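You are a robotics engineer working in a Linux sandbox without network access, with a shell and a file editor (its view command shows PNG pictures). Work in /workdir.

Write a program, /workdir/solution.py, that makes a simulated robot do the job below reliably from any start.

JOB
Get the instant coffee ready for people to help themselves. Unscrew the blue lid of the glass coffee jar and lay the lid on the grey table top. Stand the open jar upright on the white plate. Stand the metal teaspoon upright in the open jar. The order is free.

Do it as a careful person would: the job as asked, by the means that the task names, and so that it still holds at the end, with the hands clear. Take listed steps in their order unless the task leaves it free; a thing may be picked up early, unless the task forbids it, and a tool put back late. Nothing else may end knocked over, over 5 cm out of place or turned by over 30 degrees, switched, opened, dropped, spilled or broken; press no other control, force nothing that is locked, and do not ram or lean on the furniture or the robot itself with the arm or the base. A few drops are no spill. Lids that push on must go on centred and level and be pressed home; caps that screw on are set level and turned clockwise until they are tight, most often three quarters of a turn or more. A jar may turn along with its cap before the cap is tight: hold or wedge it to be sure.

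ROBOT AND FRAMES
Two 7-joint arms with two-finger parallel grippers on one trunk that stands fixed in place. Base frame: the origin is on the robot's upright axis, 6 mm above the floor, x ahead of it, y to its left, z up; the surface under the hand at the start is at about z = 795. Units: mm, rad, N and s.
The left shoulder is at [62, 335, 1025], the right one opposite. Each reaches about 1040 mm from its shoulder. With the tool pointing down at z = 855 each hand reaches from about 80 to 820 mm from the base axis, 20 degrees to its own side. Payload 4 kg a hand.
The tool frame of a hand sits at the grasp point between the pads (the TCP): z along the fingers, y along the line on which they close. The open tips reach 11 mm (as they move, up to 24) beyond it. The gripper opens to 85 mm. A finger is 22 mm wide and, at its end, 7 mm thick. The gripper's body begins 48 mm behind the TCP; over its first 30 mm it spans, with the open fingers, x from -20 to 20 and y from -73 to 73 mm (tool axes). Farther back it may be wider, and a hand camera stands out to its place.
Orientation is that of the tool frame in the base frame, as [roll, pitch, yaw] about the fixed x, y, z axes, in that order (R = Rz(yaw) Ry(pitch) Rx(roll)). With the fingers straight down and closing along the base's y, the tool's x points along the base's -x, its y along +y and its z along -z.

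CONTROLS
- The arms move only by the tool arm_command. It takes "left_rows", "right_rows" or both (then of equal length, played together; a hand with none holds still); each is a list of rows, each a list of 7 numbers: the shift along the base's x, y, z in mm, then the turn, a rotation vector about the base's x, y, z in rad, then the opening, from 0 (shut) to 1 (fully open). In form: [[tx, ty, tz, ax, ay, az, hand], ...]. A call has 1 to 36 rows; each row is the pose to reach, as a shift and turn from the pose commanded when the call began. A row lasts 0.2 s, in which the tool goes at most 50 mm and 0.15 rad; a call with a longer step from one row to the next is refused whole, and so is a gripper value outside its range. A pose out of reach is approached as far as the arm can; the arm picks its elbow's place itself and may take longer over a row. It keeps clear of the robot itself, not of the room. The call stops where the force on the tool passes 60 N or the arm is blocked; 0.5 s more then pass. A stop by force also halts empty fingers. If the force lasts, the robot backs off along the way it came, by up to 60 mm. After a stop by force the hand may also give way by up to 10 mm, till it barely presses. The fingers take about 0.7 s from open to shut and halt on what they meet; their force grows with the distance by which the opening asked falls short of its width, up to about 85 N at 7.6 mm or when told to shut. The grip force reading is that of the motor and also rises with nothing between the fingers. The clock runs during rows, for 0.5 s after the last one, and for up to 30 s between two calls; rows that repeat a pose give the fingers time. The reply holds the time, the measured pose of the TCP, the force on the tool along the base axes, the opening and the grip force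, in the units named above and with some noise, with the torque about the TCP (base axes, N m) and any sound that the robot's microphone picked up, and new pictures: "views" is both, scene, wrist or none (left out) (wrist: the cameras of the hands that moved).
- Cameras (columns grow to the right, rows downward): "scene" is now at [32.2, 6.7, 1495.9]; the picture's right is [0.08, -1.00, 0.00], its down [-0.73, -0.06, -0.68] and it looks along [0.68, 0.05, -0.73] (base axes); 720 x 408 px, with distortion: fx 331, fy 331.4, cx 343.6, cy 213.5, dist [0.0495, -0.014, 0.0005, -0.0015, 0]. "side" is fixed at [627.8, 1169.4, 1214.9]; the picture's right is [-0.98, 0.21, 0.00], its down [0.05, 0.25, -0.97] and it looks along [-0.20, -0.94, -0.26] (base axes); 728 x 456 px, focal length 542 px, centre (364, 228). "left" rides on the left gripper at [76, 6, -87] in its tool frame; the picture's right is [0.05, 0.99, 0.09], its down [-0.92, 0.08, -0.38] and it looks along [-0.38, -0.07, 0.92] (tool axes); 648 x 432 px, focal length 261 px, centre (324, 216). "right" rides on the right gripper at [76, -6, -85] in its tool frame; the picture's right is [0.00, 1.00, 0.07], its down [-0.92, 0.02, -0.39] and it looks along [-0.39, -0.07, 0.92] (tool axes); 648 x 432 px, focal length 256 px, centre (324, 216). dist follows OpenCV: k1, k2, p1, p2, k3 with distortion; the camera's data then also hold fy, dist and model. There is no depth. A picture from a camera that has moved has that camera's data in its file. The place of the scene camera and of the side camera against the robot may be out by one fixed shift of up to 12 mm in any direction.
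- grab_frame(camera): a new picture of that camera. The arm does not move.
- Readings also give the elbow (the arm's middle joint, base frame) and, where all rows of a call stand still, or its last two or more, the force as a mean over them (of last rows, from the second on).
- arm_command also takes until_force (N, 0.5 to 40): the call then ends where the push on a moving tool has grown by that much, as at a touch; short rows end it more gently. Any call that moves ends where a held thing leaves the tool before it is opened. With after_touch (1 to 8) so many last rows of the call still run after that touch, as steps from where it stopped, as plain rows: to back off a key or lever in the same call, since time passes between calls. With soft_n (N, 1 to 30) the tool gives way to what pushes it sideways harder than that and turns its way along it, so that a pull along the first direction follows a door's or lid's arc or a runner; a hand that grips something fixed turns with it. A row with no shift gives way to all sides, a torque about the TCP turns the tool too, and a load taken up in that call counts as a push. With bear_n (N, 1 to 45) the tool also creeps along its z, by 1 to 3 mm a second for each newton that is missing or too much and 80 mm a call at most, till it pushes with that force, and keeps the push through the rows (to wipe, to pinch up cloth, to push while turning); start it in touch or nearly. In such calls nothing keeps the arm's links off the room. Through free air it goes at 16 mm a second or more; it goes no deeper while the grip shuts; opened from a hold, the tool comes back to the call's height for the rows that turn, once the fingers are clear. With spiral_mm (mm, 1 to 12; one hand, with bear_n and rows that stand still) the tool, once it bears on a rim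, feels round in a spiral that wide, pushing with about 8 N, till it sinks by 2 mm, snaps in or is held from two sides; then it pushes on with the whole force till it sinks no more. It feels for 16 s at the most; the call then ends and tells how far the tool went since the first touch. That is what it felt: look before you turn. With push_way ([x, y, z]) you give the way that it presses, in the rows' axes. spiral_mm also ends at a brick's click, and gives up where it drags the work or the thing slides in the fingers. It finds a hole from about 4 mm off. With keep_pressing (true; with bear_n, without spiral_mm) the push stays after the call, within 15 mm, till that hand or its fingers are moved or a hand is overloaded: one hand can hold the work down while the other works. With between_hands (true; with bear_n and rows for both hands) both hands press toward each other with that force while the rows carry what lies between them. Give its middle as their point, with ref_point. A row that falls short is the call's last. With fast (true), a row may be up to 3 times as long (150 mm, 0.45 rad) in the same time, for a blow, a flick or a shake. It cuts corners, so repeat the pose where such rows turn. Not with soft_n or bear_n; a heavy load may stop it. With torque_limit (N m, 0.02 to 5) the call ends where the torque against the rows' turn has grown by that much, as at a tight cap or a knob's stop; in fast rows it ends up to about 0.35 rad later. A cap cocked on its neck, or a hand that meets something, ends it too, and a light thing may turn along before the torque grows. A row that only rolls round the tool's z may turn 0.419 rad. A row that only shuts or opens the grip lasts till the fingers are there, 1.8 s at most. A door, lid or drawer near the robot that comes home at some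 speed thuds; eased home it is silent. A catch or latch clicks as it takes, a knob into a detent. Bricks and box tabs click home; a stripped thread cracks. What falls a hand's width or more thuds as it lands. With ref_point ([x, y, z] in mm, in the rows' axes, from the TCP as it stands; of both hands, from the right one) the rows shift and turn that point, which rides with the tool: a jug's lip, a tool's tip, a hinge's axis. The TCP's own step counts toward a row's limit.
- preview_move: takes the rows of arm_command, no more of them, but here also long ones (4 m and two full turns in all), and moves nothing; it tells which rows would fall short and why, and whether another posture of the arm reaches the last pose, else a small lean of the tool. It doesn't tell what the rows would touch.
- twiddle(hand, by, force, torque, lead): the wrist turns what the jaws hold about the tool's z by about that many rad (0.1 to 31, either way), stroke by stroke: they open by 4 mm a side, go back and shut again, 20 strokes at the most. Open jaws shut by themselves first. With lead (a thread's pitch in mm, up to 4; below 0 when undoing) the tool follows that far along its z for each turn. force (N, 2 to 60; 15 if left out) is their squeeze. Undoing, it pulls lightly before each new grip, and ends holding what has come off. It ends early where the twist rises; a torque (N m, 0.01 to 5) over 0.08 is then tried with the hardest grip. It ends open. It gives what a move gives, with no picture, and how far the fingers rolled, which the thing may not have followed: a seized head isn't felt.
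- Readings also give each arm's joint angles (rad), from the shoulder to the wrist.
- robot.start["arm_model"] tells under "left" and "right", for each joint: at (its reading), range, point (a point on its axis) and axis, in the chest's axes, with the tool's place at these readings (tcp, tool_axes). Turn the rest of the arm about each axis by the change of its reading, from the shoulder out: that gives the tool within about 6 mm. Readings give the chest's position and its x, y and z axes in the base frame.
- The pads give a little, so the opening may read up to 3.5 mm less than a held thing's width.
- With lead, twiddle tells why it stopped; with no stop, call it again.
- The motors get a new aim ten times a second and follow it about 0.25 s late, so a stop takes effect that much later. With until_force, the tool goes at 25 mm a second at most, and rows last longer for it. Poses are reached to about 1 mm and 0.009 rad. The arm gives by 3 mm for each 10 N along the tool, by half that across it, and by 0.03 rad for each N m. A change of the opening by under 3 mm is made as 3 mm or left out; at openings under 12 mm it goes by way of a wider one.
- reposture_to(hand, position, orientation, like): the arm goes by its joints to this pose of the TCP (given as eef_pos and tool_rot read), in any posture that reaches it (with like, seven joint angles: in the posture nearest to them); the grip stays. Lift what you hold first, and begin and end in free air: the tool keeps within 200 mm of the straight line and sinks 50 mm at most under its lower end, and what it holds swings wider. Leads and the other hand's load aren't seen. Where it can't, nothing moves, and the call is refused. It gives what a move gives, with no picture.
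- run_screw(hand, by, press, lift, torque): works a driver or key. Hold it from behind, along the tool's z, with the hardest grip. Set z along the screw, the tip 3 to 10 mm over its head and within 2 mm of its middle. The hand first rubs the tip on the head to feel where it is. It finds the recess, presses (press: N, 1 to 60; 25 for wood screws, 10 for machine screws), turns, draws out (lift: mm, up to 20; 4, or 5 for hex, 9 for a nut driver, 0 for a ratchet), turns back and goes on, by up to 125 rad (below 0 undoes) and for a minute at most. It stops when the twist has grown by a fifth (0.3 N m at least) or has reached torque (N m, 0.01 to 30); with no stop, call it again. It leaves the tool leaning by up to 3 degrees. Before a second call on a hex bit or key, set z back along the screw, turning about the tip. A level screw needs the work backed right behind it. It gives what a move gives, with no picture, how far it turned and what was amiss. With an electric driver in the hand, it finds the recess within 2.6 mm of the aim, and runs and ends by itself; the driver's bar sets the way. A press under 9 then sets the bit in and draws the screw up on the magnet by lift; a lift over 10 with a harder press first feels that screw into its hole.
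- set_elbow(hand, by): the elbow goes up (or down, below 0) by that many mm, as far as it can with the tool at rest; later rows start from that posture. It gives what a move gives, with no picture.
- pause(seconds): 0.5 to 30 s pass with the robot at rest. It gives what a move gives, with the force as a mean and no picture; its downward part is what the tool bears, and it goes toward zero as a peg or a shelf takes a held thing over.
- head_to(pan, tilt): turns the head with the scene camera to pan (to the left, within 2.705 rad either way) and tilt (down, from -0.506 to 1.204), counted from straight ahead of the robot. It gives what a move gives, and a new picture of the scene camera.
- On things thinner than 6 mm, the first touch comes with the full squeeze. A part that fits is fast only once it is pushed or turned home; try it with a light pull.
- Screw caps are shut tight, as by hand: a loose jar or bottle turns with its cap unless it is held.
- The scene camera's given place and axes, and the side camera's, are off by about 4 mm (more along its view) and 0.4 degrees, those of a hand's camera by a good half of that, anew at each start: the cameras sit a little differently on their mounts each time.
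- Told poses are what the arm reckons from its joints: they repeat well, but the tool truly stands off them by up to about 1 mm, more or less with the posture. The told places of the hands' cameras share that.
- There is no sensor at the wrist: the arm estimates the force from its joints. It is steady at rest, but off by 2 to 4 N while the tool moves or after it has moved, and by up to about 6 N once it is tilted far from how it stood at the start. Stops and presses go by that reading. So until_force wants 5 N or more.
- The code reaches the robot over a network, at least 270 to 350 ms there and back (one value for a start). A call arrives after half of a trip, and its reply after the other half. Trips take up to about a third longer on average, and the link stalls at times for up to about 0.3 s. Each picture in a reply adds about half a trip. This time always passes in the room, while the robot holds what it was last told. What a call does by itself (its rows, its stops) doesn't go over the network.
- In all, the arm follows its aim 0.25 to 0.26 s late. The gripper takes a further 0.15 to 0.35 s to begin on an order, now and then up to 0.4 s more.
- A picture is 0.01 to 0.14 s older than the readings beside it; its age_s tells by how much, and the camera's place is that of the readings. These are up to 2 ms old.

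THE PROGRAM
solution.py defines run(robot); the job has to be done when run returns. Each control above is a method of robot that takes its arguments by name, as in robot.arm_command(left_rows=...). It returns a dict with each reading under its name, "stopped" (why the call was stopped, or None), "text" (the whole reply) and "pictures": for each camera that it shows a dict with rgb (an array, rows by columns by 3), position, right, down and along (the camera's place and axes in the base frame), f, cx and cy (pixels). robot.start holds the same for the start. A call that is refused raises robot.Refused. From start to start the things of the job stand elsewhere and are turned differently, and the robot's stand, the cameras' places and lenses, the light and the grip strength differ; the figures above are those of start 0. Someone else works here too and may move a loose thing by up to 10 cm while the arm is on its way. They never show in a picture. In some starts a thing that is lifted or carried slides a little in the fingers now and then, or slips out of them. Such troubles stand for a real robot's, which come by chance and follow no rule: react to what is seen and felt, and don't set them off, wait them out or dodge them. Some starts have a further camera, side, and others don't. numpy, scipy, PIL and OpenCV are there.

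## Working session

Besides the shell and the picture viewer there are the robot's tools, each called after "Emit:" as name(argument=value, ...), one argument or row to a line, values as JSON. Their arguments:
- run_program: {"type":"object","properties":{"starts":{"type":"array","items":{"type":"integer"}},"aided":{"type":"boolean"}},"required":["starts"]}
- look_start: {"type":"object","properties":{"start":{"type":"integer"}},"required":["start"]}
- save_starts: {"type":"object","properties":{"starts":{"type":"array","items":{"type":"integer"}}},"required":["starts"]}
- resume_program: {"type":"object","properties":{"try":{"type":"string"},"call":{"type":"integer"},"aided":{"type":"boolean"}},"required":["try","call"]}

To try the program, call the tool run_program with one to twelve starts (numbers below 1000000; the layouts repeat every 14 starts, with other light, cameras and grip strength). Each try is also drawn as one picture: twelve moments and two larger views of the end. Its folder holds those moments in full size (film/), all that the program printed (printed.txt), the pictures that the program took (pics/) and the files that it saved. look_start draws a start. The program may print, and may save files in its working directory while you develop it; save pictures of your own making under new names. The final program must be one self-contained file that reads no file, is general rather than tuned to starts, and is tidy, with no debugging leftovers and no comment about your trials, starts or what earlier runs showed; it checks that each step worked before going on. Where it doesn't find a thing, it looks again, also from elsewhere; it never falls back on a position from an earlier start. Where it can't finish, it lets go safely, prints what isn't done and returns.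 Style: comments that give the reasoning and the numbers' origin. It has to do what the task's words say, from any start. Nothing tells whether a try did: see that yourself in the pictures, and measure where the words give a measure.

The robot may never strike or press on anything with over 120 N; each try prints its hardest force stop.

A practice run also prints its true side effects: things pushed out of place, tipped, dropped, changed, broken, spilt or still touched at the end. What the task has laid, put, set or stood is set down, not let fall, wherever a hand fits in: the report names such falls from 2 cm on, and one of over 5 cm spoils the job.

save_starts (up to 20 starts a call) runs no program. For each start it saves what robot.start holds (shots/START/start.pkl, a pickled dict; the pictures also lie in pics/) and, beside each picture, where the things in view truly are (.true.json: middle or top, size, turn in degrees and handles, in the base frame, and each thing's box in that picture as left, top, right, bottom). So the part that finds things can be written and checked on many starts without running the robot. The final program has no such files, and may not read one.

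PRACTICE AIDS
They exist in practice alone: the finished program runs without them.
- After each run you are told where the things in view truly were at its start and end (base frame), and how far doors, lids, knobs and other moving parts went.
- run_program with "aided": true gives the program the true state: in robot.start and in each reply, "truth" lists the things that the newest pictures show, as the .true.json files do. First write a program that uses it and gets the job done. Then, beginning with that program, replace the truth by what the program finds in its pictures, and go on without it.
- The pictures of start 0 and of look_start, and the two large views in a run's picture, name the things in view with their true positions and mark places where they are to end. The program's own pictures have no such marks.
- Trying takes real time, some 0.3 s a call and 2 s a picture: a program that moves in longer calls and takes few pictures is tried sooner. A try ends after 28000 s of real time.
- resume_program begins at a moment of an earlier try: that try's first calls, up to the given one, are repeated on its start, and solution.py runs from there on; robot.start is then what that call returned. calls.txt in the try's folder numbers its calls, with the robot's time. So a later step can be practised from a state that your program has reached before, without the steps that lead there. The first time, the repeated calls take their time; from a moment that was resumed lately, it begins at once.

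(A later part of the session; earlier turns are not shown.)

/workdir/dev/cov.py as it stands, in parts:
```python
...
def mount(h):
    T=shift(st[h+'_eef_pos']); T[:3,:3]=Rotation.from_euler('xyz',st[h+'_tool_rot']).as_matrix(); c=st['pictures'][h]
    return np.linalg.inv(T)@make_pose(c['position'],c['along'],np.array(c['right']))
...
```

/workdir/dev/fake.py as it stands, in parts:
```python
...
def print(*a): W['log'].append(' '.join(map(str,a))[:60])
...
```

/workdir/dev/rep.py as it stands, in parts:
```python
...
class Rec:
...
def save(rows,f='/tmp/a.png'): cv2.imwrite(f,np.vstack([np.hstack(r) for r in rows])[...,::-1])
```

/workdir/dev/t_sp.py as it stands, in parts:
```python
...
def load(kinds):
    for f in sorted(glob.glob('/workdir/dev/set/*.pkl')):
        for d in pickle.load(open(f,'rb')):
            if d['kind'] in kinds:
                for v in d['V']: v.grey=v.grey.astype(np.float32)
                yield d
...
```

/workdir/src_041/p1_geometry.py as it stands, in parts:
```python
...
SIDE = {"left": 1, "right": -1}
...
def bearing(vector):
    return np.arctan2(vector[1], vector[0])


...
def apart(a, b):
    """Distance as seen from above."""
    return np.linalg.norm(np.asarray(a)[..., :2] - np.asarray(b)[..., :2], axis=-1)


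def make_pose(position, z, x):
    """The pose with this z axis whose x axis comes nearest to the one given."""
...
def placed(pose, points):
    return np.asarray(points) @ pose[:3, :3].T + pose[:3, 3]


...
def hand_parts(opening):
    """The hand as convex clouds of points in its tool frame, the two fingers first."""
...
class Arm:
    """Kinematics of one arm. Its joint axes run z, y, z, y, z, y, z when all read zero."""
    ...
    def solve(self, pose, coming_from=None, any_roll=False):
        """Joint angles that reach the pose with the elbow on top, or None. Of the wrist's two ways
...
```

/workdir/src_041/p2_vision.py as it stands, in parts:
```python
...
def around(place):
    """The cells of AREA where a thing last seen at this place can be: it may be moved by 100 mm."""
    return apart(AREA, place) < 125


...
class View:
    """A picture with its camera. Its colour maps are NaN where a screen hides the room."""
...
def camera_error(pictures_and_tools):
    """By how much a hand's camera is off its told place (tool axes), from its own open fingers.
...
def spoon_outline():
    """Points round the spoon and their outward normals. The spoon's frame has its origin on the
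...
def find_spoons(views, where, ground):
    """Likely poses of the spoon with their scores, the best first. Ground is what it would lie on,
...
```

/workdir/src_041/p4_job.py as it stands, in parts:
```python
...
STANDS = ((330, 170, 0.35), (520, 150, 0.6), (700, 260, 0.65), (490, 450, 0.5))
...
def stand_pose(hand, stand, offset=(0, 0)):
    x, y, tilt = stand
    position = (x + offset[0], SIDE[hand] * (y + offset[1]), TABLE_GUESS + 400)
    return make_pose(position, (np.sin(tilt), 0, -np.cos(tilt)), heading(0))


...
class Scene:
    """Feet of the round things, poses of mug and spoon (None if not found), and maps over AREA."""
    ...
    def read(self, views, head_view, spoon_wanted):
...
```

View /tmp/a.png

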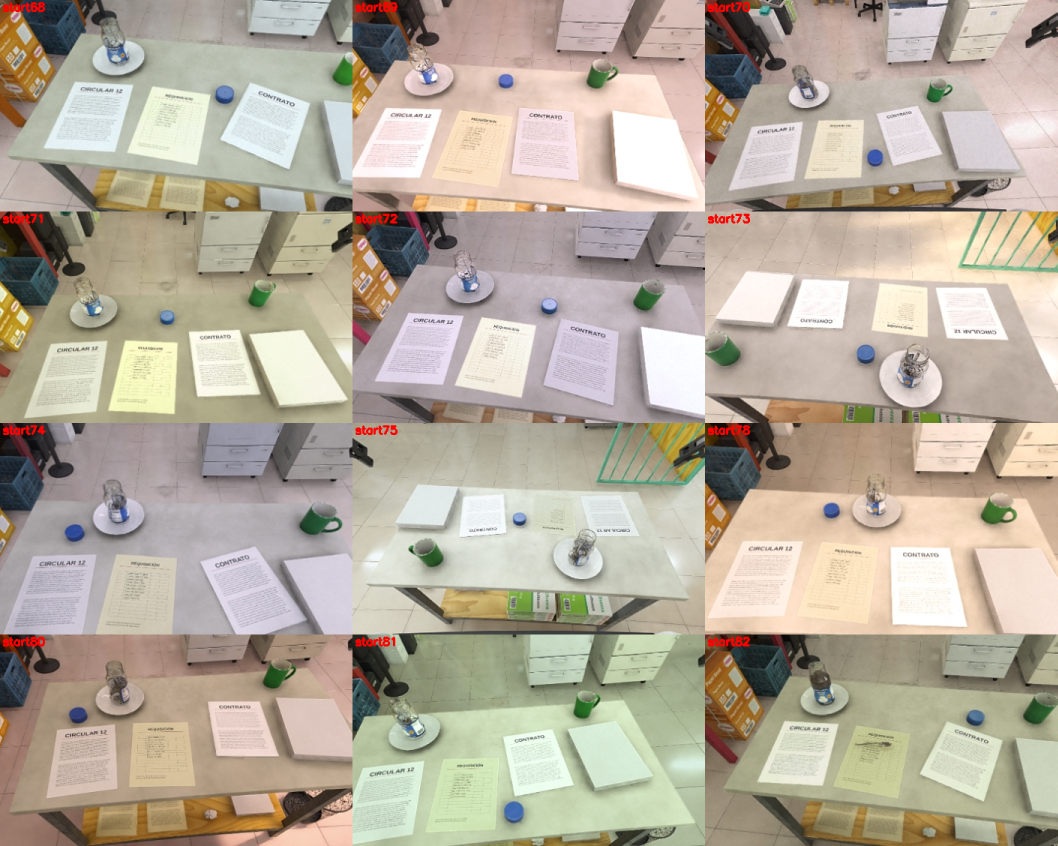

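```bash
cd /workdir && cat > dev/plain.py <<'EOF'
# views of a try of the final build, from its pictures alone
exec(open('/workdir/dev/rep.py').read())
import json
ST=pickle.load(open('/workdir/shots/0/start.pkl','rb')); ARMS={h:Arm(ST,h) for h in SIDE}
class Plain:
    def __init__(s,name):
        s.name=name; s.F=[f for f in sorted(glob.glob(f'/workdir/runs/{name}/pics/*.png')) if not os.path.basename(f).startswith(('000','001'))]
        s.ends=[i for i,f in enumerate(s.F) if 'scene' in f]; s.mount={}; s.err={}
        for j,h in enumerate(SIDE):
            s.mount[h]=np.linalg.solve(s.campose(2+j),stand_pose(h,STANDS[1]))
            s.err[h]=camera_error([(s.pic(i),s.tool(i)) for i in range(j,8,2)])
        s.close=[i for i in range(len(s.F)) if not any(e-8<=i<=e for e in s.ends)]
    def cam(s,i): return s.F[i].split('_')[-1][:-4]
    def meta(s,i): p=json.load(open(s.F[i][:-4]+'.json')); p['position']=np.array(p['position']); return p
    def pic(s,i): return dict(s.meta(i),rgb=cv2.imread(s.F[i])[...,::-1].copy())
    def campose(s,i): p=s.meta(i); return make_pose(p['position'],p['along'],np.array(p['right']))
    def tool(s,i): return s.campose(i)@s.mount[s.cam(i)]
    def parts(s,i):
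        q=ARMS[s.cam(i)].solve(s.tool(i),any_roll=True)
        return [placed(s.tool(i),p) for p in hand_parts(85)] if q is None else ARMS[s.cam(i)].parts(q,hand_parts(85))
    def view(s,i):
        p=s.pic(i); e=next((e for e in s.ends if e-8<=i<=e),None)
        K=[i] if e is None else [e-8+2*min((i-e+8)//2,3)+j for j in(0,1)]
        return View(p,[q for k in K for q in s.parts(k) if np.linalg.norm(q.mean(0)-p['position'])>40], 0 if i==e else s.tool(i)[:3,:3]@s.err[s.cam(i)])
    def survey(s,k): V=[s.view(i) for i in range(s.ends[k]-8,s.ends[k]+1)]; return V[:-1],V[-1]
    crop=Rec.crop
EOF
cat > /tmp/x.py <<'EOF'
exec(open('/workdir/dev/plain.py').read())
R=Plain('042_start82'); sc=Scene(None); sc.read(*R.survey(0),True); sc.begun=True; ims=[]
def f(F): return ' '.join(f'({p[0,3]:.0f},{p[1,3]:.0f})@{np.degrees(bearing(p[:,0])):.0f}:{1000*s:.0f}' for p,s in F[:3])
for k in range(3,11):
    V,H=R.survey(k); sc.read(V,H,False); print('S',k,f(find_spoons(V,sc.inside>10,sc.ground)))
    for i in R.close:
        if R.ends[k]<i<R.ends[k+1]:
            c=R.tool(i)[:3,3]; F=find_spoons([R.view(i)],around(c),sc.ground); print('    C',i,c[:2],f(F[:1]))
            if apart(c,(560,50))<60: ims.append(R.crop(i,np.append(F[0][0][:2,3],800),90,330,[(placed(F[0][0],spoon_outline()[0]),(255,0,0))]))
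ims=(ims+[ims[0]*0]*8)[:8]; save([ims[:4],ims[4:]])
EOF
python /tmp/x.py
```

```text
S 3 (555,50)@-108:144 (609,-307)@-126:38 (635,293)@81:37
    C 43 [556.2  59.7] (553,55)@-102:64
    C 44 [525.8 -45.5] (511,-132)@-24:46
    C 45 [ 611.7 -302.6] (605,-319)@69:47
    C 46 [600.5 261.8] (635,318)@78:33
S 4 (555,49)@-108:140 (638,311)@82:40 (539,-672)@-147:39
    C 56 [556.   57.8] (556,53)@-108:70
S 5 (563,58)@-94:116 (635,293)@81:45 (606,-310)@-126:42
    C 66 [561.8  67.2] (563,60)@-94:67
    C 67 [600.4 274.8] (635,314)@-91:28
    C 68 [ 588.6 -316.1] (603,-301)@-113:25
    C 69 [ 537.9 -679.7] (549,-661)@-100:57
S 6 (563,58)@-93:121 (636,295)@81:45 (539,-674)@-151:42
    C 79 [562.1  65.7] (561,62)@-91:70
    C 80 [600.8 261.5] (635,321)@77:27
    C 81 [ 611.5 -301.5] (624,-201)@-29:39
    C 82 [ 539.3 -676.6] (547,-658)@-97:56
S 7 (562,58)@-94:119 (603,-319)@67:40 (637,311)@82:37
    C 92 [561.5  66.3] (563,61)@-93:75
    C 93 [ 611.5 -301.8] (605,-319)@68:48
S 8 (563,58)@-94:116 (636,293)@80:45 (608,-310)@-125:40
    C 103 [561.3  67.3] (564,61)@-95:65
    C 104 [601.2 277.9] (634,302)@85:28
    C 105 [ 611.9 -301.6] (605,-319)@69:41
    C 106 [ 532.9 -685.8] (547,-669)@-100:51
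S 9 (562,58)@-93:116 (636,294)@80:41 (607,-310)@-125:40
    C 116 [562.3  67.4] (561,58)@-91:67
    C 117 [ 612.3 -300.8] (623,-201)@-30:43
    C 118 [601.1 261.3] (636,317)@84:27
    C 119 [ 537.4 -676.8] (546,-658)@-97:54
S 10 (563,59)@-93:113 (603,-319)@67:42 (635,286)@80:38
```

View /tmp/a.png

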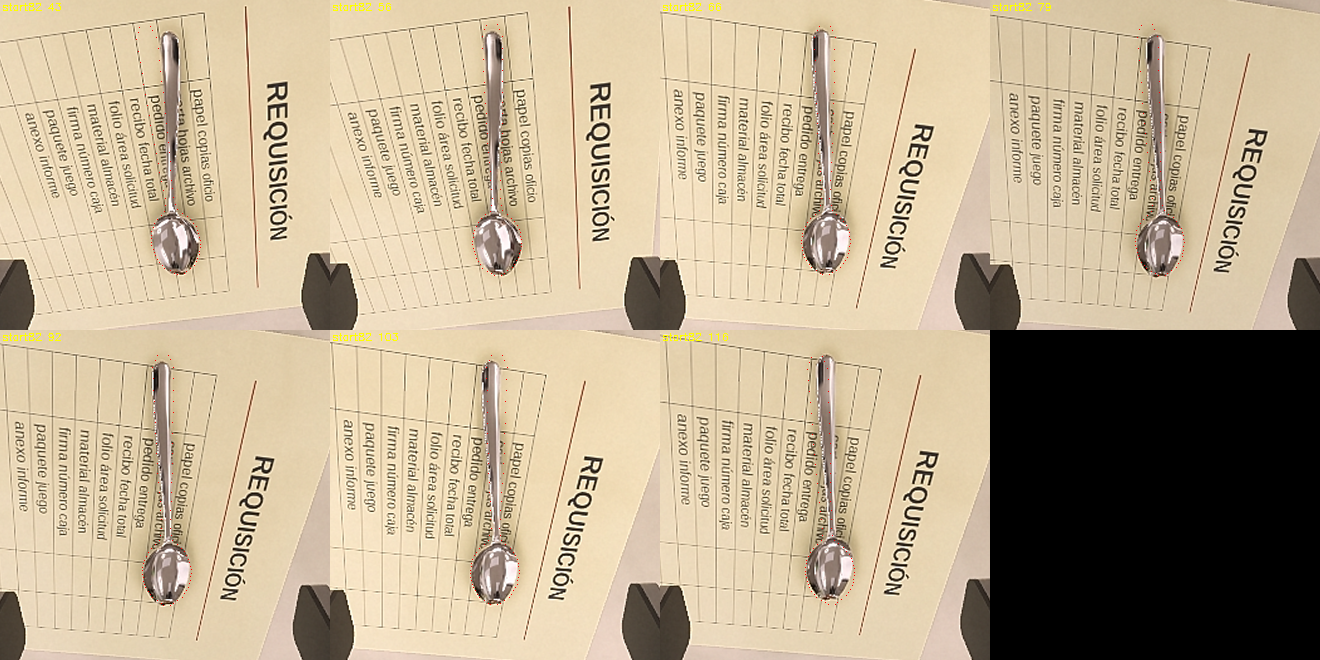

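```bash
cd /workdir && cmp solution.py dev/final_041.py && echo same; ls; wc -l src/*.py; cat fin.sh mk.sh; grep -n "def \|^class " src/p4_job.py
```

```text
same
__pycache__
dev
ed.py
fin.sh
lg.sh
mk.sh
mont.py
pics
runs
shots
show.py
solution.py
src
src_016
src_017
src_020
src_025
src_026
src_041
start0
sv.py
  226 src/p1_geometry.py
  410 src/p2_vision.py
  226 src/p3_motion.py
  908 src/p4_job.py
 1770 total
#!/bin/sh
cd /workdir; cat src/p[0-9]*.py | grep -v '^ *note(' > solution.py; python -m py_compile solution.py; awk 'length>120{print FILENAME": "FNR": "length}' solution.py; python -m pyflakes solution.py 2>/dev/null; wc -l solution.py
#!/bin/sh
cd /workdir; cat src/p[0-9]*.py dev/wrap.py > solution.py; python -m py_compile solution.py
14:def stand_pose(hand, stand, offset=(0, 0)):
20:def from_line(points, start, end):
27:def cheapest(costs):
36:class Scene:
39:    def __init__(self, rig):
54:    def survey(self, spoon_wanted):
70:    def read(self, views, head_view, spoon_wanted):
85:        def foot_under(point):
113:    def publish(self):
125:    def put_jar(self, foot):
131:    def confirms_jar(self, seen, within):
144:    def jar_shut(self):
147:    def on_plate(self, foot, within=PLATE_RADIUS):
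150:    def lid_on_table(self):
155:    def misses_near(self, point, radius):
158:    def doubt(self, spoon):
163:    def from_spoon(self, points):
173:def lid_grips(rig, hand, lid):
180:def lid_reach(rig, scene, hand, lid):
193:def lid_spot_costs(rig, scene, hand, jar):
207:def lay_lid(rig, scene):
242:def move_lid(rig, scene):
248:        def plan():
251:        def see():
265:def unscrew(rig, scene, hand):
267:    def plan():
274:    def see():
298:def close_in(rig, scene, hand, name, plan, see):
330:def side_grip(foot, azimuth):
335:def backed(pose, distance):
339:def carry_path(rig, hand, angles, grip, start, goal):
361:def opening_places(rig, scene, goal):
364:    def carrying(foot):
370:        def suits(foot):
383:def paper_cost(scene, foot):
388:def free_feet(rig, scene):
397:def jar_routes(rig, scene):
413:def plan_jar(rig, scene):
418:        def awkwardness(swing):  # an arm that comes round from its own side leaves the other one more room
433:def jar_approach(foot, azimuth):
438:def sight_jar(rig, scene, hand):
449:def take_jar(rig, scene, hand, azimuth):
460:def watch(rig, hand, point, side, slopes, distances, see):
476:def carry_jar(rig, scene, hand, goal):
488:def set_jar_down(rig, scene, hand, level):
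495:def leave_jar(rig, scene, hand):
504:def jar_to_plate(rig, scene, hand):
506:    def see(view):
530:def serve_jar(rig, scene):
565:def handle_grip(angle, facing):
571:def insertion(rig, hand, jar, spoon_in_tool):
591:def handover(rig, scene, giver, spoon_in_tool, angle, margin):
616:def grip_angle(rig, scene, hand):
623:def pinch_opening(spoon_in_tool):
629:def pinches(rig, scene, hand):
653:def best_pinch(rig, scene, hand):
666:def reach_spoon(rig, scene):
672:    def plan():
675:    def see():  # from here print scores about 0.03, the spoon on print 0.04 or more, on bare top 0.08 or more
686:def pick_spoon(rig, scene):
712:def lay_spoon(rig, scene, hand):
734:def pass_spoon(rig, giver, giving, taking):
749:def sight_spoon(rig, hand):
754:    def see(view):  # the right swing scores 0.07 or more, the others under 0.05
767:def sight_mouth(rig, scene, hand):
775:def way_up(rig, hand, way_down):
779:def lower_spoon(rig, scene, hand, poses):
794:def stand_spoon(rig, scene, hand):
795:    def plan():
813:def serve_spoon(rig, scene):
835:def clear_hands(rig, scene):
855:def missing_steps(rig, scene):
871:def put_down_loads(rig, scene):
880:def run(robot):
```

```bash
cd /workdir && cat src/p4_job.py | sed -n 1,420p
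```

```text
# ---------------------------------------------------------------------------------------------
# What is known of the table
# ---------------------------------------------------------------------------------------------

# Where the hands survey from, as (x, |y|, forward tilt), 400 mm over the top. Even with the narrowest
# lens, each place on the table then shows in two to six pictures. The last is also where they rest.
STANDS = ((330, 170, 0.35), (520, 150, 0.6), (700, 260, 0.65), (490, 450, 0.5))
# Offsets (x, |y|) of the stands for looking again, when something was not found.
ELSEWHERE = ((0, 0), (-30, 110), (35, 30), (-50, 60))


def stand_pose(hand, stand, offset=(0, 0)):
    x, y, tilt = stand
    position = (x + offset[0], SIDE[hand] * (y + offset[1]), TABLE_GUESS + 400)
    return make_pose(position, (np.sin(tilt), 0, -np.cos(tilt)), heading(0))


def from_line(points, start, end):
    """Distance, as seen from above, of points from the stretch between two places."""
    way = (end - start)[:2]
    share = np.clip((points - start)[..., :2] @ way / max(way @ way, 1), 0, 1)
    return apart(points, start[:2] + share[..., None] * way)


def cheapest(costs):
    """Up to 60 points of AREA, 15 mm apart at least, by rising cost."""
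    for _ in range(60):
        if np.isfinite(costs.min()):
            spot = AREA.reshape(-1, 3)[np.argmin(costs)]
            costs[apart(AREA, spot) < 15] = np.inf
            yield spot


class Scene:
    """Feet of the round things, poses of mug and spoon (None if not found), and maps over AREA."""

    def __init__(self, rig):
        self.rig = rig
        self.table = self.plate = self.jar = self.lid = self.mug = self.spoon = None
        self.inside = None  # distance inside the table's outline
        self.ground = None  # AREA at the height of the table or, where that stands, half that of the plate
        self.room = None  # radius of bare top round each cell
        self.ever_room = 0.0  # the same, at its largest so far: it tells what the lid now covers
        self.not_bare = []  # places that looked bare but did not feel so
        self.spoons = []  # all that looks like the spoon from afar, the likeliest first
        self.missed_pinches = []  # where the fingers went down without getting it
        self.look_alikes = []  # where it seemed to be while they got it elsewhere
        self.jar_unseen = None  # where a close look last failed to make out the jar
        self.poor_surveys = 0
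        self.begun = self.lid_laid = self.spoon_in_jar = False

    def survey(self, spoon_wanted):
        rig, shots = self.rig, []
        for stand in STANDS:
            for hand in SIDE:
                rig.travel(hand, stand_pose(hand, stand, ELSEWHERE[self.poor_surveys % len(ELSEWHERE)]))
            shots += [(hand, rig.shoot(hand)) for hand in SIDE]
        if self.table is None:
            for hand in SIDE:
                rig.camera_error[hand] = camera_error([(shot[0], shot[2]) for name, shot in shots if name == hand])
        views = [rig.look(hand, shot) for hand, shot in shots]
        # The head's camera is too far out to measure by, but its angle helps to rule things out.
        self.read(views, rig.look("scene"), spoon_wanted)
        if any(thing is None for thing in [self.plate, self.jar, self.lid] + [self.spoon] * spoon_wanted):
            self.poor_surveys += 1
        self.publish()

    def read(self, views, head_view, spoon_wanted):
        if self.table is None or self.poor_surveys and not self.begun:
            self.table = table_height(views, TABLE_GUESS)
            self.inside = find_table_top(views, head_view, self.table, STANDS[-1][0] * heading(0))
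            lid = find_lid(views, self.inside > 10, [self.table + LID_SEAT])
            if lid is not None:  # the lid on the jar is nearer to the cameras and tells the height twice as well
                self.table = (self.table + 2 * (lid[2] - LID_SEAT)) / 3
        where, all_views = self.inside > 10, views + [head_view]

        self.plate = find_plate(views, where, self.table)
        on_plate = np.zeros_like(where) if self.plate is None else apart(AREA, self.plate) < PLATE_RADIUS
        self.ground = AREA + (self.table + PLATE_HEIGHT / 2 * on_plate[..., None]) * UP
        self.mug = find_mug(all_views, where, self.table)
        self.lid = find_lid(views, where, self.table + np.array([0, PLATE_HEIGHT, LID_SEAT]))

        def foot_under(point):
            return np.append(point[:2], self.table + PLATE_FLOOR * on_plate[cell_of(point)])

        if self.lid is not None and self.lid[2] > self.table + LID_SEAT / 2:
            jar = self.lid
        else:
            if self.lid is not None:  # from above, it is a dark disc like the jar
                where = where & (apart(AREA, self.lid) > 2 * LID_RADIUS)
            jar = find_jar(all_views, where, self.table)
            if jar is None:
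                jar = find_clear_jar(all_views, where, self.table + PLATE_FLOOR)
            else:
                jar, _ = fit_outline(views, "coffee_or_label", JAR_PROFILE, foot_under(jar), FOOT_SEARCH[1:])
        self.jar = None if jar is None else foot_under(jar)

        tall = [SHAPES[name] + foot for name, foot in (("jar", self.jar), ("lid", self.lid)) if foot is not None]
        tall += [] if self.mug is None else [placed(self.mug, SHAPES["mug"])]
        for view in views:
            view.hide(tall)
        self.room = bare_room(views, self.table, self.inside > 0)
        if self.plate is not None:
            self.room = np.minimum(self.room, apart(AREA, self.plate) - PLATE_RADIUS)
        self.ever_room = np.maximum(self.ever_room, self.room)

        spoons = find_spoons(views, self.inside > 10, self.ground) if spoon_wanted else []
        self.spoons = [pose for pose, score in spoons[:4] if score > 0.02]
        self.spoon = self.spoons[0] if self.spoons else None

    def publish(self):
        """Tell the rig what stands in its way. The mug gets 8 mm extra, since it is never seen closely."""
        obstacles = [("table", self.table * UP, np.inf, 0), ("trunk and head", np.zeros(3), 130, np.inf),
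                     ("plate", self.plate, PLATE_RADIUS, PLATE_HEIGHT),
                     ("jar", self.jar, JAR_RADIUS, LID_SEAT + LID_HEIGHT),
                     ("lid", None if self.jar_shut() else self.lid, LID_RADIUS, LID_HEIGHT)]
        if self.mug is not None:
            handle = placed(self.mug, (MUG_RADIUS + MUG_HANDLE / 2, 0, 0))
            obstacles += [("mug", self.mug[:3, 3], MUG_RADIUS + 8, MUG_HEIGHT),
                          ("mug", handle, MUG_HANDLE / 2 + 8, MUG_HEIGHT - 10)]
        self.rig.obstacles = [one for one in obstacles if one[1] is not None and not self.rig.holder(one[0])]

    def put_jar(self, foot):
        if self.jar_shut():
            self.lid = self.lid + foot - self.jar
        self.jar = foot
        self.publish()

    def confirms_jar(self, seen, within):
        """Whether a close look agrees with the survey; if not, that calls for a new survey.

        One picture may fail against a difficult background. So where the new survey has found
        the jar in the same place again, the survey holds.
        """
        if seen is not None and apart(seen, self.jar) < within:
            return True
        if self.jar_unseen is None or apart(self.jar_unseen, self.jar) > 10:
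            self.jar_unseen = self.jar
            raise Setback("the jar is not where it was")
        return False

    def jar_shut(self):
        return self.jar is not None and self.lid is not None and apart(self.lid, self.jar) < JAR_RADIUS

    def on_plate(self, foot, within=PLATE_RADIUS):
        return self.plate is not None and apart(foot, self.plate) < within

    def lid_on_table(self):
        """A lid that has only fallen there has not been laid down."""
        return (self.lid_laid and self.lid is not None and self.lid[2] < self.table + 12
                and self.ever_room[cell_of(self.lid)] > LID_RADIUS - 8)

    def misses_near(self, point, radius):
        return sum(apart(tips, point) < radius for tips in self.missed_pinches)

    def doubt(self, spoon):
        """Above 0 for what may be only print: a known look-alike, or what has been missed three times."""
        known = any(apart(place, spoon[:3, 3]) < 40 for place in self.look_alikes)
        return known + self.misses_near(spoon[:3, 3], SPOON_LENGTH / 2) // 3

    def from_spoon(self, points):
        if self.spoon is None:
            return np.inf
        return from_line(points, *placed(self.spoon, [(-SPOON_LENGTH / 2, 0, 0), (SPOON_LENGTH / 2, 0, 0)]))


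# ---------------------------------------------------------------------------------------------
# The lid
# ---------------------------------------------------------------------------------------------

def lid_grips(rig, hand, lid):
    """Top grips on the lid, those with the camera outward first. The tips end 7 mm over its edge."""
    outward = bearing(rig.outward(hand, lid))
    return [make_pose(lid + (7 + tip_reach(2 * LID_RADIUS)) * UP, -UP, heading(outward + yaw))
            for yaw in sorted(np.arange(-2, 2.1, 0.4), key=abs)]


def lid_reach(rig, scene, hand, lid):
    """A pose over a lying lid and one that grips it, or None. Leant by 0.2 rad at most, the
    lid's middle has 6 mm to settle."""
    under = ("table", "lid", "plate") if scene.on_plate(lid) else ("table", "lid")
    for grip in sorted(lid_grips(rig, hand, lid), key=lambda grip: np.linalg.norm(turn_between(rig.tool(hand), grip))):
        grip = rig.leaning(hand, grip, 0.2, lid)
        poses = [rig.above(hand, grip, 60), grip]
        postures = rig.feasible(hand, poses, FULL_OPENING, 8, under)
        if postures and rig.arm_gap(hand, postures, FULL_OPENING) > 35:
            return poses
    return None


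def lid_spot_costs(rig, scene, hand, jar):
    """Over AREA: how bad a place each cell is for the lid, while the jar stands at the given foot."""
    room = np.minimum(scene.room, apart(AREA, jar) - 2 * JAR_RADIUS)
    reach = apart(AREA, rig.arms[hand].shoulder)
    off_way = from_line(AREA, jar, scene.plate)
    costs = (10 * np.maximum(0, LID_RADIUS + 20 - room)  # well clear of sheets and the table's edge
             + 2 * np.maximum(0, reach - 700)  # beyond that the hand has to lean
             + 4 * np.maximum(0, 100 - scene.from_spoon(AREA))  # fingers need room beside the spoon
             + np.maximum(0, 90 - off_way)  # the jar should not pass over it
             + 0.3 * apart(AREA, jar) + np.maximum(0, 100 - scene.inside)  # a short way, and far from the floor
             + 0.5 * from_line(AREA, scene.jar, scene.plate))  # far off, a blank pad can pass for table
    return np.where((room > LID_RADIUS + 2) & (reach < 775), costs, np.inf)


def lay_lid(rig, scene):
    """Tells whether there was bare table top within the hand's reach."""
    hand = rig.holder("lid")
    if not hand:
        raise Setback("the lid has slipped out")
    costs = lid_spot_costs(rig, scene, hand, scene.jar)
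    for place in scene.not_bare:
        costs[apart(AREA, place) < 150] = np.inf
    # The hand is a column 400 mm tall and, with its margin, 80 mm in radius.
    other_arm = np.vstack(rig.parts(OTHER[hand]))
    in_the_way = cKDTree(other_arm[other_arm[:, 2] < scene.table + 400, :2])
    costs[np.isfinite(in_the_way.query(AREA[..., :2], distance_upper_bound=80)[0])] = np.inf
    for spot in cheapest(costs):
        spot = spot + scene.table * UP
        poses = lid_reach(rig, scene, hand, spot)
        if poses is None:
            continue
        # Across at about the height that it has, and then straight down.
        height = np.clip(rig.held(hand)[2, 3] - scene.table + 10, 60, JAR_HEIGHT + 50)
        rig.travel(hand, rig.above(hand, poses[1], height))
        rig.move(hand, [rig.above(hand, poses[1], level) for level in np.linspace(height, 45, 4)[1:]], 30.0)
        # Should the lid slide up between the pads as it lands, the tips feel the table 7 mm later.
        touched = rig.move(hand, [poses[1], shift(-22 * UP) @ poses[1]], 2.0, TOUCH_FORCE)
        if touched and rig.tool(hand)[2, 3] < poses[1][2, 3] + 18:  # a slide in the fingers may explain 18
            rig.leave(hand, "lid", [rig.above(hand, poses[1], LID_HEIGHT + 10)])
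            scene.lid, scene.lid_laid = spot, True
            scene.publish()
            rig.move(hand, poses[:1])
            return True
        scene.not_bare.append(spot)
        costs[apart(AREA, spot) < 150] = np.inf
        rig.move(hand, poses[:1])
    return False


def move_lid(rig, scene):
    """Lay the lid on bare table top, from the hand or from where it has come to lie."""
    if not rig.holder("lid"):
        near, far = sorted(SIDE, key=lambda hand: apart(scene.lid, rig.arms[hand].shoulder))
        hand = near if lid_reach(rig, scene, near, scene.lid) else far

        def plan():
            return lid_reach(rig, scene, hand, scene.lid)

        def see():
            return find_lid([rig.look(hand)], around(scene.lid), [scene.lid[2]])

        poses = close_in(rig, scene, hand, "lid", plan, see)
        rig.move(hand, poses, 5.0, TOUCH_FORCE)  # the plate's rim may stop a finger up to 10 mm short
        if rig.tool(hand)[2, 3] > poses[1][2, 3] + 10 or not rig.take(hand, "lid", shift(scene.lid)):
            raise Setback("the fingers did not get round the lid")
        scene.lid_laid = False
        scene.publish()
        rig.move(hand, poses[:1])
    if not lay_lid(rig, scene):
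        raise Setback("no bare table top for the lid is within reach")


def unscrew(rig, scene, hand):
    """Take the lid off the jar, which stands on its foot in the other hand's grip."""
    def plan():
        for grip in lid_grips(rig, hand, scene.lid):
            poses = [rig.above(hand, grip, 70), rig.above(hand, grip, 30), rig.leaning(hand, grip, 0.03)]
            if rig.feasible(hand, poses, FULL_OPENING, 8):
                return poses
        return None

    def see():
        view = rig.look(hand, rig.shoot(hand, [hand]))  # the other hand is behind the lid
        return find_lid([view], apart(AREA, scene.lid) < 30, [scene.lid[2]])

    poses = close_in(rig, scene, hand, "lid", plan, see)
    rig.move(hand, poses[1:2])
    if rig.move(hand, poses[2:], 5.0, TOUCH_FORCE):
        raise Setback("the fingers met the lid's top")
    for _ in range(3):
        # The thread takes about one turn. The torque lets a tight lid be tried with the hardest grip.
        rig.call("twiddle", hand=hand, by=-9, force=40, torque=3, lead=-3)
        seat = rig.tool(hand)
        if not rig.take(hand, "lid", shift(scene.lid + seat[:3, 3] - poses[2][:3, 3])):
            raise Setback("the fingers have lost the lid")
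        # A lid that is still on its thread holds the hand back within a few mm.
        if not rig.move(hand, [rig.above(hand, seat, 20)], 3.0, 2 * TOUCH_FORCE):
            rig.move(hand, [rig.above(hand, seat, 45)])
            scene.lid = None
            return
        rig.move(hand, [seat])
        rig.release(hand, 2 * LID_RADIUS + 9)
    raise Setback("the lid does not come off")


def close_in(rig, scene, hand, name, plan, see):
    """Go to the first of the planned poses and look at the thing from there, until it is where the
    plan took it to be. Gives the poses planned for where it was seen last."""
    settled = False
    for _ in range(5):
        poses = plan()
        if poses is None:
            raise Setback(f"the {hand} hand cannot get at the {name}")
        if settled:
            return poses
        rig.travel(hand, poses[0])
        seen = see()
        if seen is None:
            raise Setback(f"the {name} is not where it was")
        settled = np.linalg.norm(seen - getattr(scene, name)) < 12
        setattr(scene, name, seen)
        note("close_in", name, scene)
        scene.publish()
    raise Setback(f"the {name} does not stay in its place")


# ---------------------------------------------------------------------------------------------
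# The jar
# ---------------------------------------------------------------------------------------------

# Pitched down by 10 degrees, the hand's plug stays 24 mm over the table, above the plate's rim,
# and its camera stays out of the circle of the fingers that turn the lid.
SIDE_PITCH = np.radians(10)
CARRY_HEIGHT = 38  # clears the plate's rim and the pad of paper, with a margin for sliding
LIFTING_REACH = 870  # from about 920 mm out, the shoulder's motor cannot raise the jar


def side_grip(foot, azimuth):
    way = heading(azimuth) * np.cos(SIDE_PITCH) - UP * np.sin(SIDE_PITCH)
    return make_pose(foot + WAIST_HEIGHT * UP - 4 * way, way, UP)


def backed(pose, distance):
    return pose @ shift((0, 0, -distance))


def carry_path(rig, hand, angles, grip, start, goal):
    """Poses that carry the jar upright from one foot to another, the last with it set down, and the
    arm's posture there; or None. The jar turns about its own axis as suits the arm, and there is
    room to draw the hand back."""
    if apart([start, goal], rig.arms[hand].shoulder).max() > LIFTING_REACH:
        return None
    for lift in (CARRY_HEIGHT * UP, (CARRY_HEIGHT + MUG_HEIGHT) * UP):
        if rig.gap(SHAPES["jar"] + np.linspace(start, goal, 30)[:, None] + lift, ("jar",)) < 8:
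            continue
        paths = []
        for spin in np.arange(-2.4, 2.5, 0.15):
            end = shift(goal) @ turn(spin * UP)
            jars = [shift(start + lift)] + between(shift(start + lift), shift(lift) @ end, 8) + [end]
            path = [jar @ shift(-start) @ grip for jar in jars]
            paths.append(path + [backed(path[-1], 90)])
        for path in sorted(paths, key=lambda path: rig.strain(hand, path, angles)):
            postures = rig.feasible(hand, path, FULL_OPENING, 6, ("table", "jar"), angles)
            if postures:
                return path[:-1], postures[-2]
    return None


def opening_places(rig, scene, goal):
    """Pairs of a holding hand and a foot where the other hand can unscrew from straight above,
    the best first: with little carrying, above all of the open jar, and a good spot for the lid."""
    def carrying(foot):
        legs = (apart(foot, scene.jar), 2 * apart(foot, goal))
        return sum(leg + 200 * (leg > 0) for leg in legs) + all(legs) * paper_cost(scene, foot)

    options = []
    for top in SIDE:
        def suits(foot):
            grip = lid_grips(rig, top, foot + LID_SEAT * UP)[0]
            spare = shift(20 * UP + 15 * rig.outward(top, foot)) @ grip
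            return rig.feasible(top, [grip, spare], FULL_OPENING, 30, ("jar",))

        free = (foot for foot in sorted(free_feet(rig, scene), key=carrying)
                if apart(foot, rig.arms[top].shoulder) < 690 and suits(foot))
        for foot in [foot for foot in (scene.jar, goal) if suits(foot)] + list(itertools.islice(free, 0, 60, 15)):
            cost = carrying(foot) + min(2000, lid_spot_costs(rig, scene, top, foot).min())
            options.append((cost, OTHER[top], foot))
    return [option[1:] for option in sorted(options, key=lambda option: option[0])]


def paper_cost(scene, foot):
    """A jar that stands on a sheet can drag it askew, which is worth a detour of 150 mm."""
    return 150 * (scene.room[cell_of(foot)] < JAR_PROFILE[0][0])


def free_feet(rig, scene):
    """Places, 20 mm apart, where the jar can stand for a while and either hand can lift it."""
    feet = AREA[::10, ::10] + scene.table * UP
    free = (scene.inside[::10, ::10] > 70) & (scene.from_spoon(feet) > JAR_RADIUS + 35)
    for arm in rig.arms.values():
        free &= apart(feet, arm.shoulder) < LIFTING_REACH - 30
    return [foot for foot in feet[free] if rig.gap(SHAPES["jar"] + foot, ("table", "jar")) > 30]


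def jar_routes(rig, scene):
    """A hand and the feet at which it sets the jar down in turn, the best first. A shut jar is opened
    at the first foot. Where no hand can go all the way, the other one goes on in the next round."""
    goal = scene.jar if scene.on_plate(scene.jar, WELL_PLAY) else scene.plate + PLATE_FLOOR * UP
    if scene.jar_shut():
        places = opening_places(rig, scene, goal)
        yield from ((hand, [foot, goal]) for hand, foot in places)
        yield from ((hand, [foot]) for hand, foot in places)
    else:
        near, far = sorted(SIDE, key=lambda hand: apart(goal, rig.arms[hand].shoulder))
        yield from ((near, [goal]), (far, [goal]))
        feet = sorted(free_feet(rig, scene),
                      key=lambda foot: apart(foot, scene.jar) + 1.2 * apart(foot, goal) + paper_cost(scene, foot))
        yield from ((far, [foot]) for foot in feet[:100:10] if apart(foot, scene.jar) > JAR_RADIUS)


def plan_jar(rig, scene):
    """The holding hand, the side from which it comes, and its route."""
    for hand, route in jar_routes(rig, scene):
        ahead = bearing(rig.outward(hand, scene.jar))

        def awkwardness(swing):  # an arm that comes round from its own side leaves the other one more room
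            return rig.strain(hand, jar_approach(scene.jar, ahead + swing)) + 0.1 * (swing * SIDE[hand] > 0)
```

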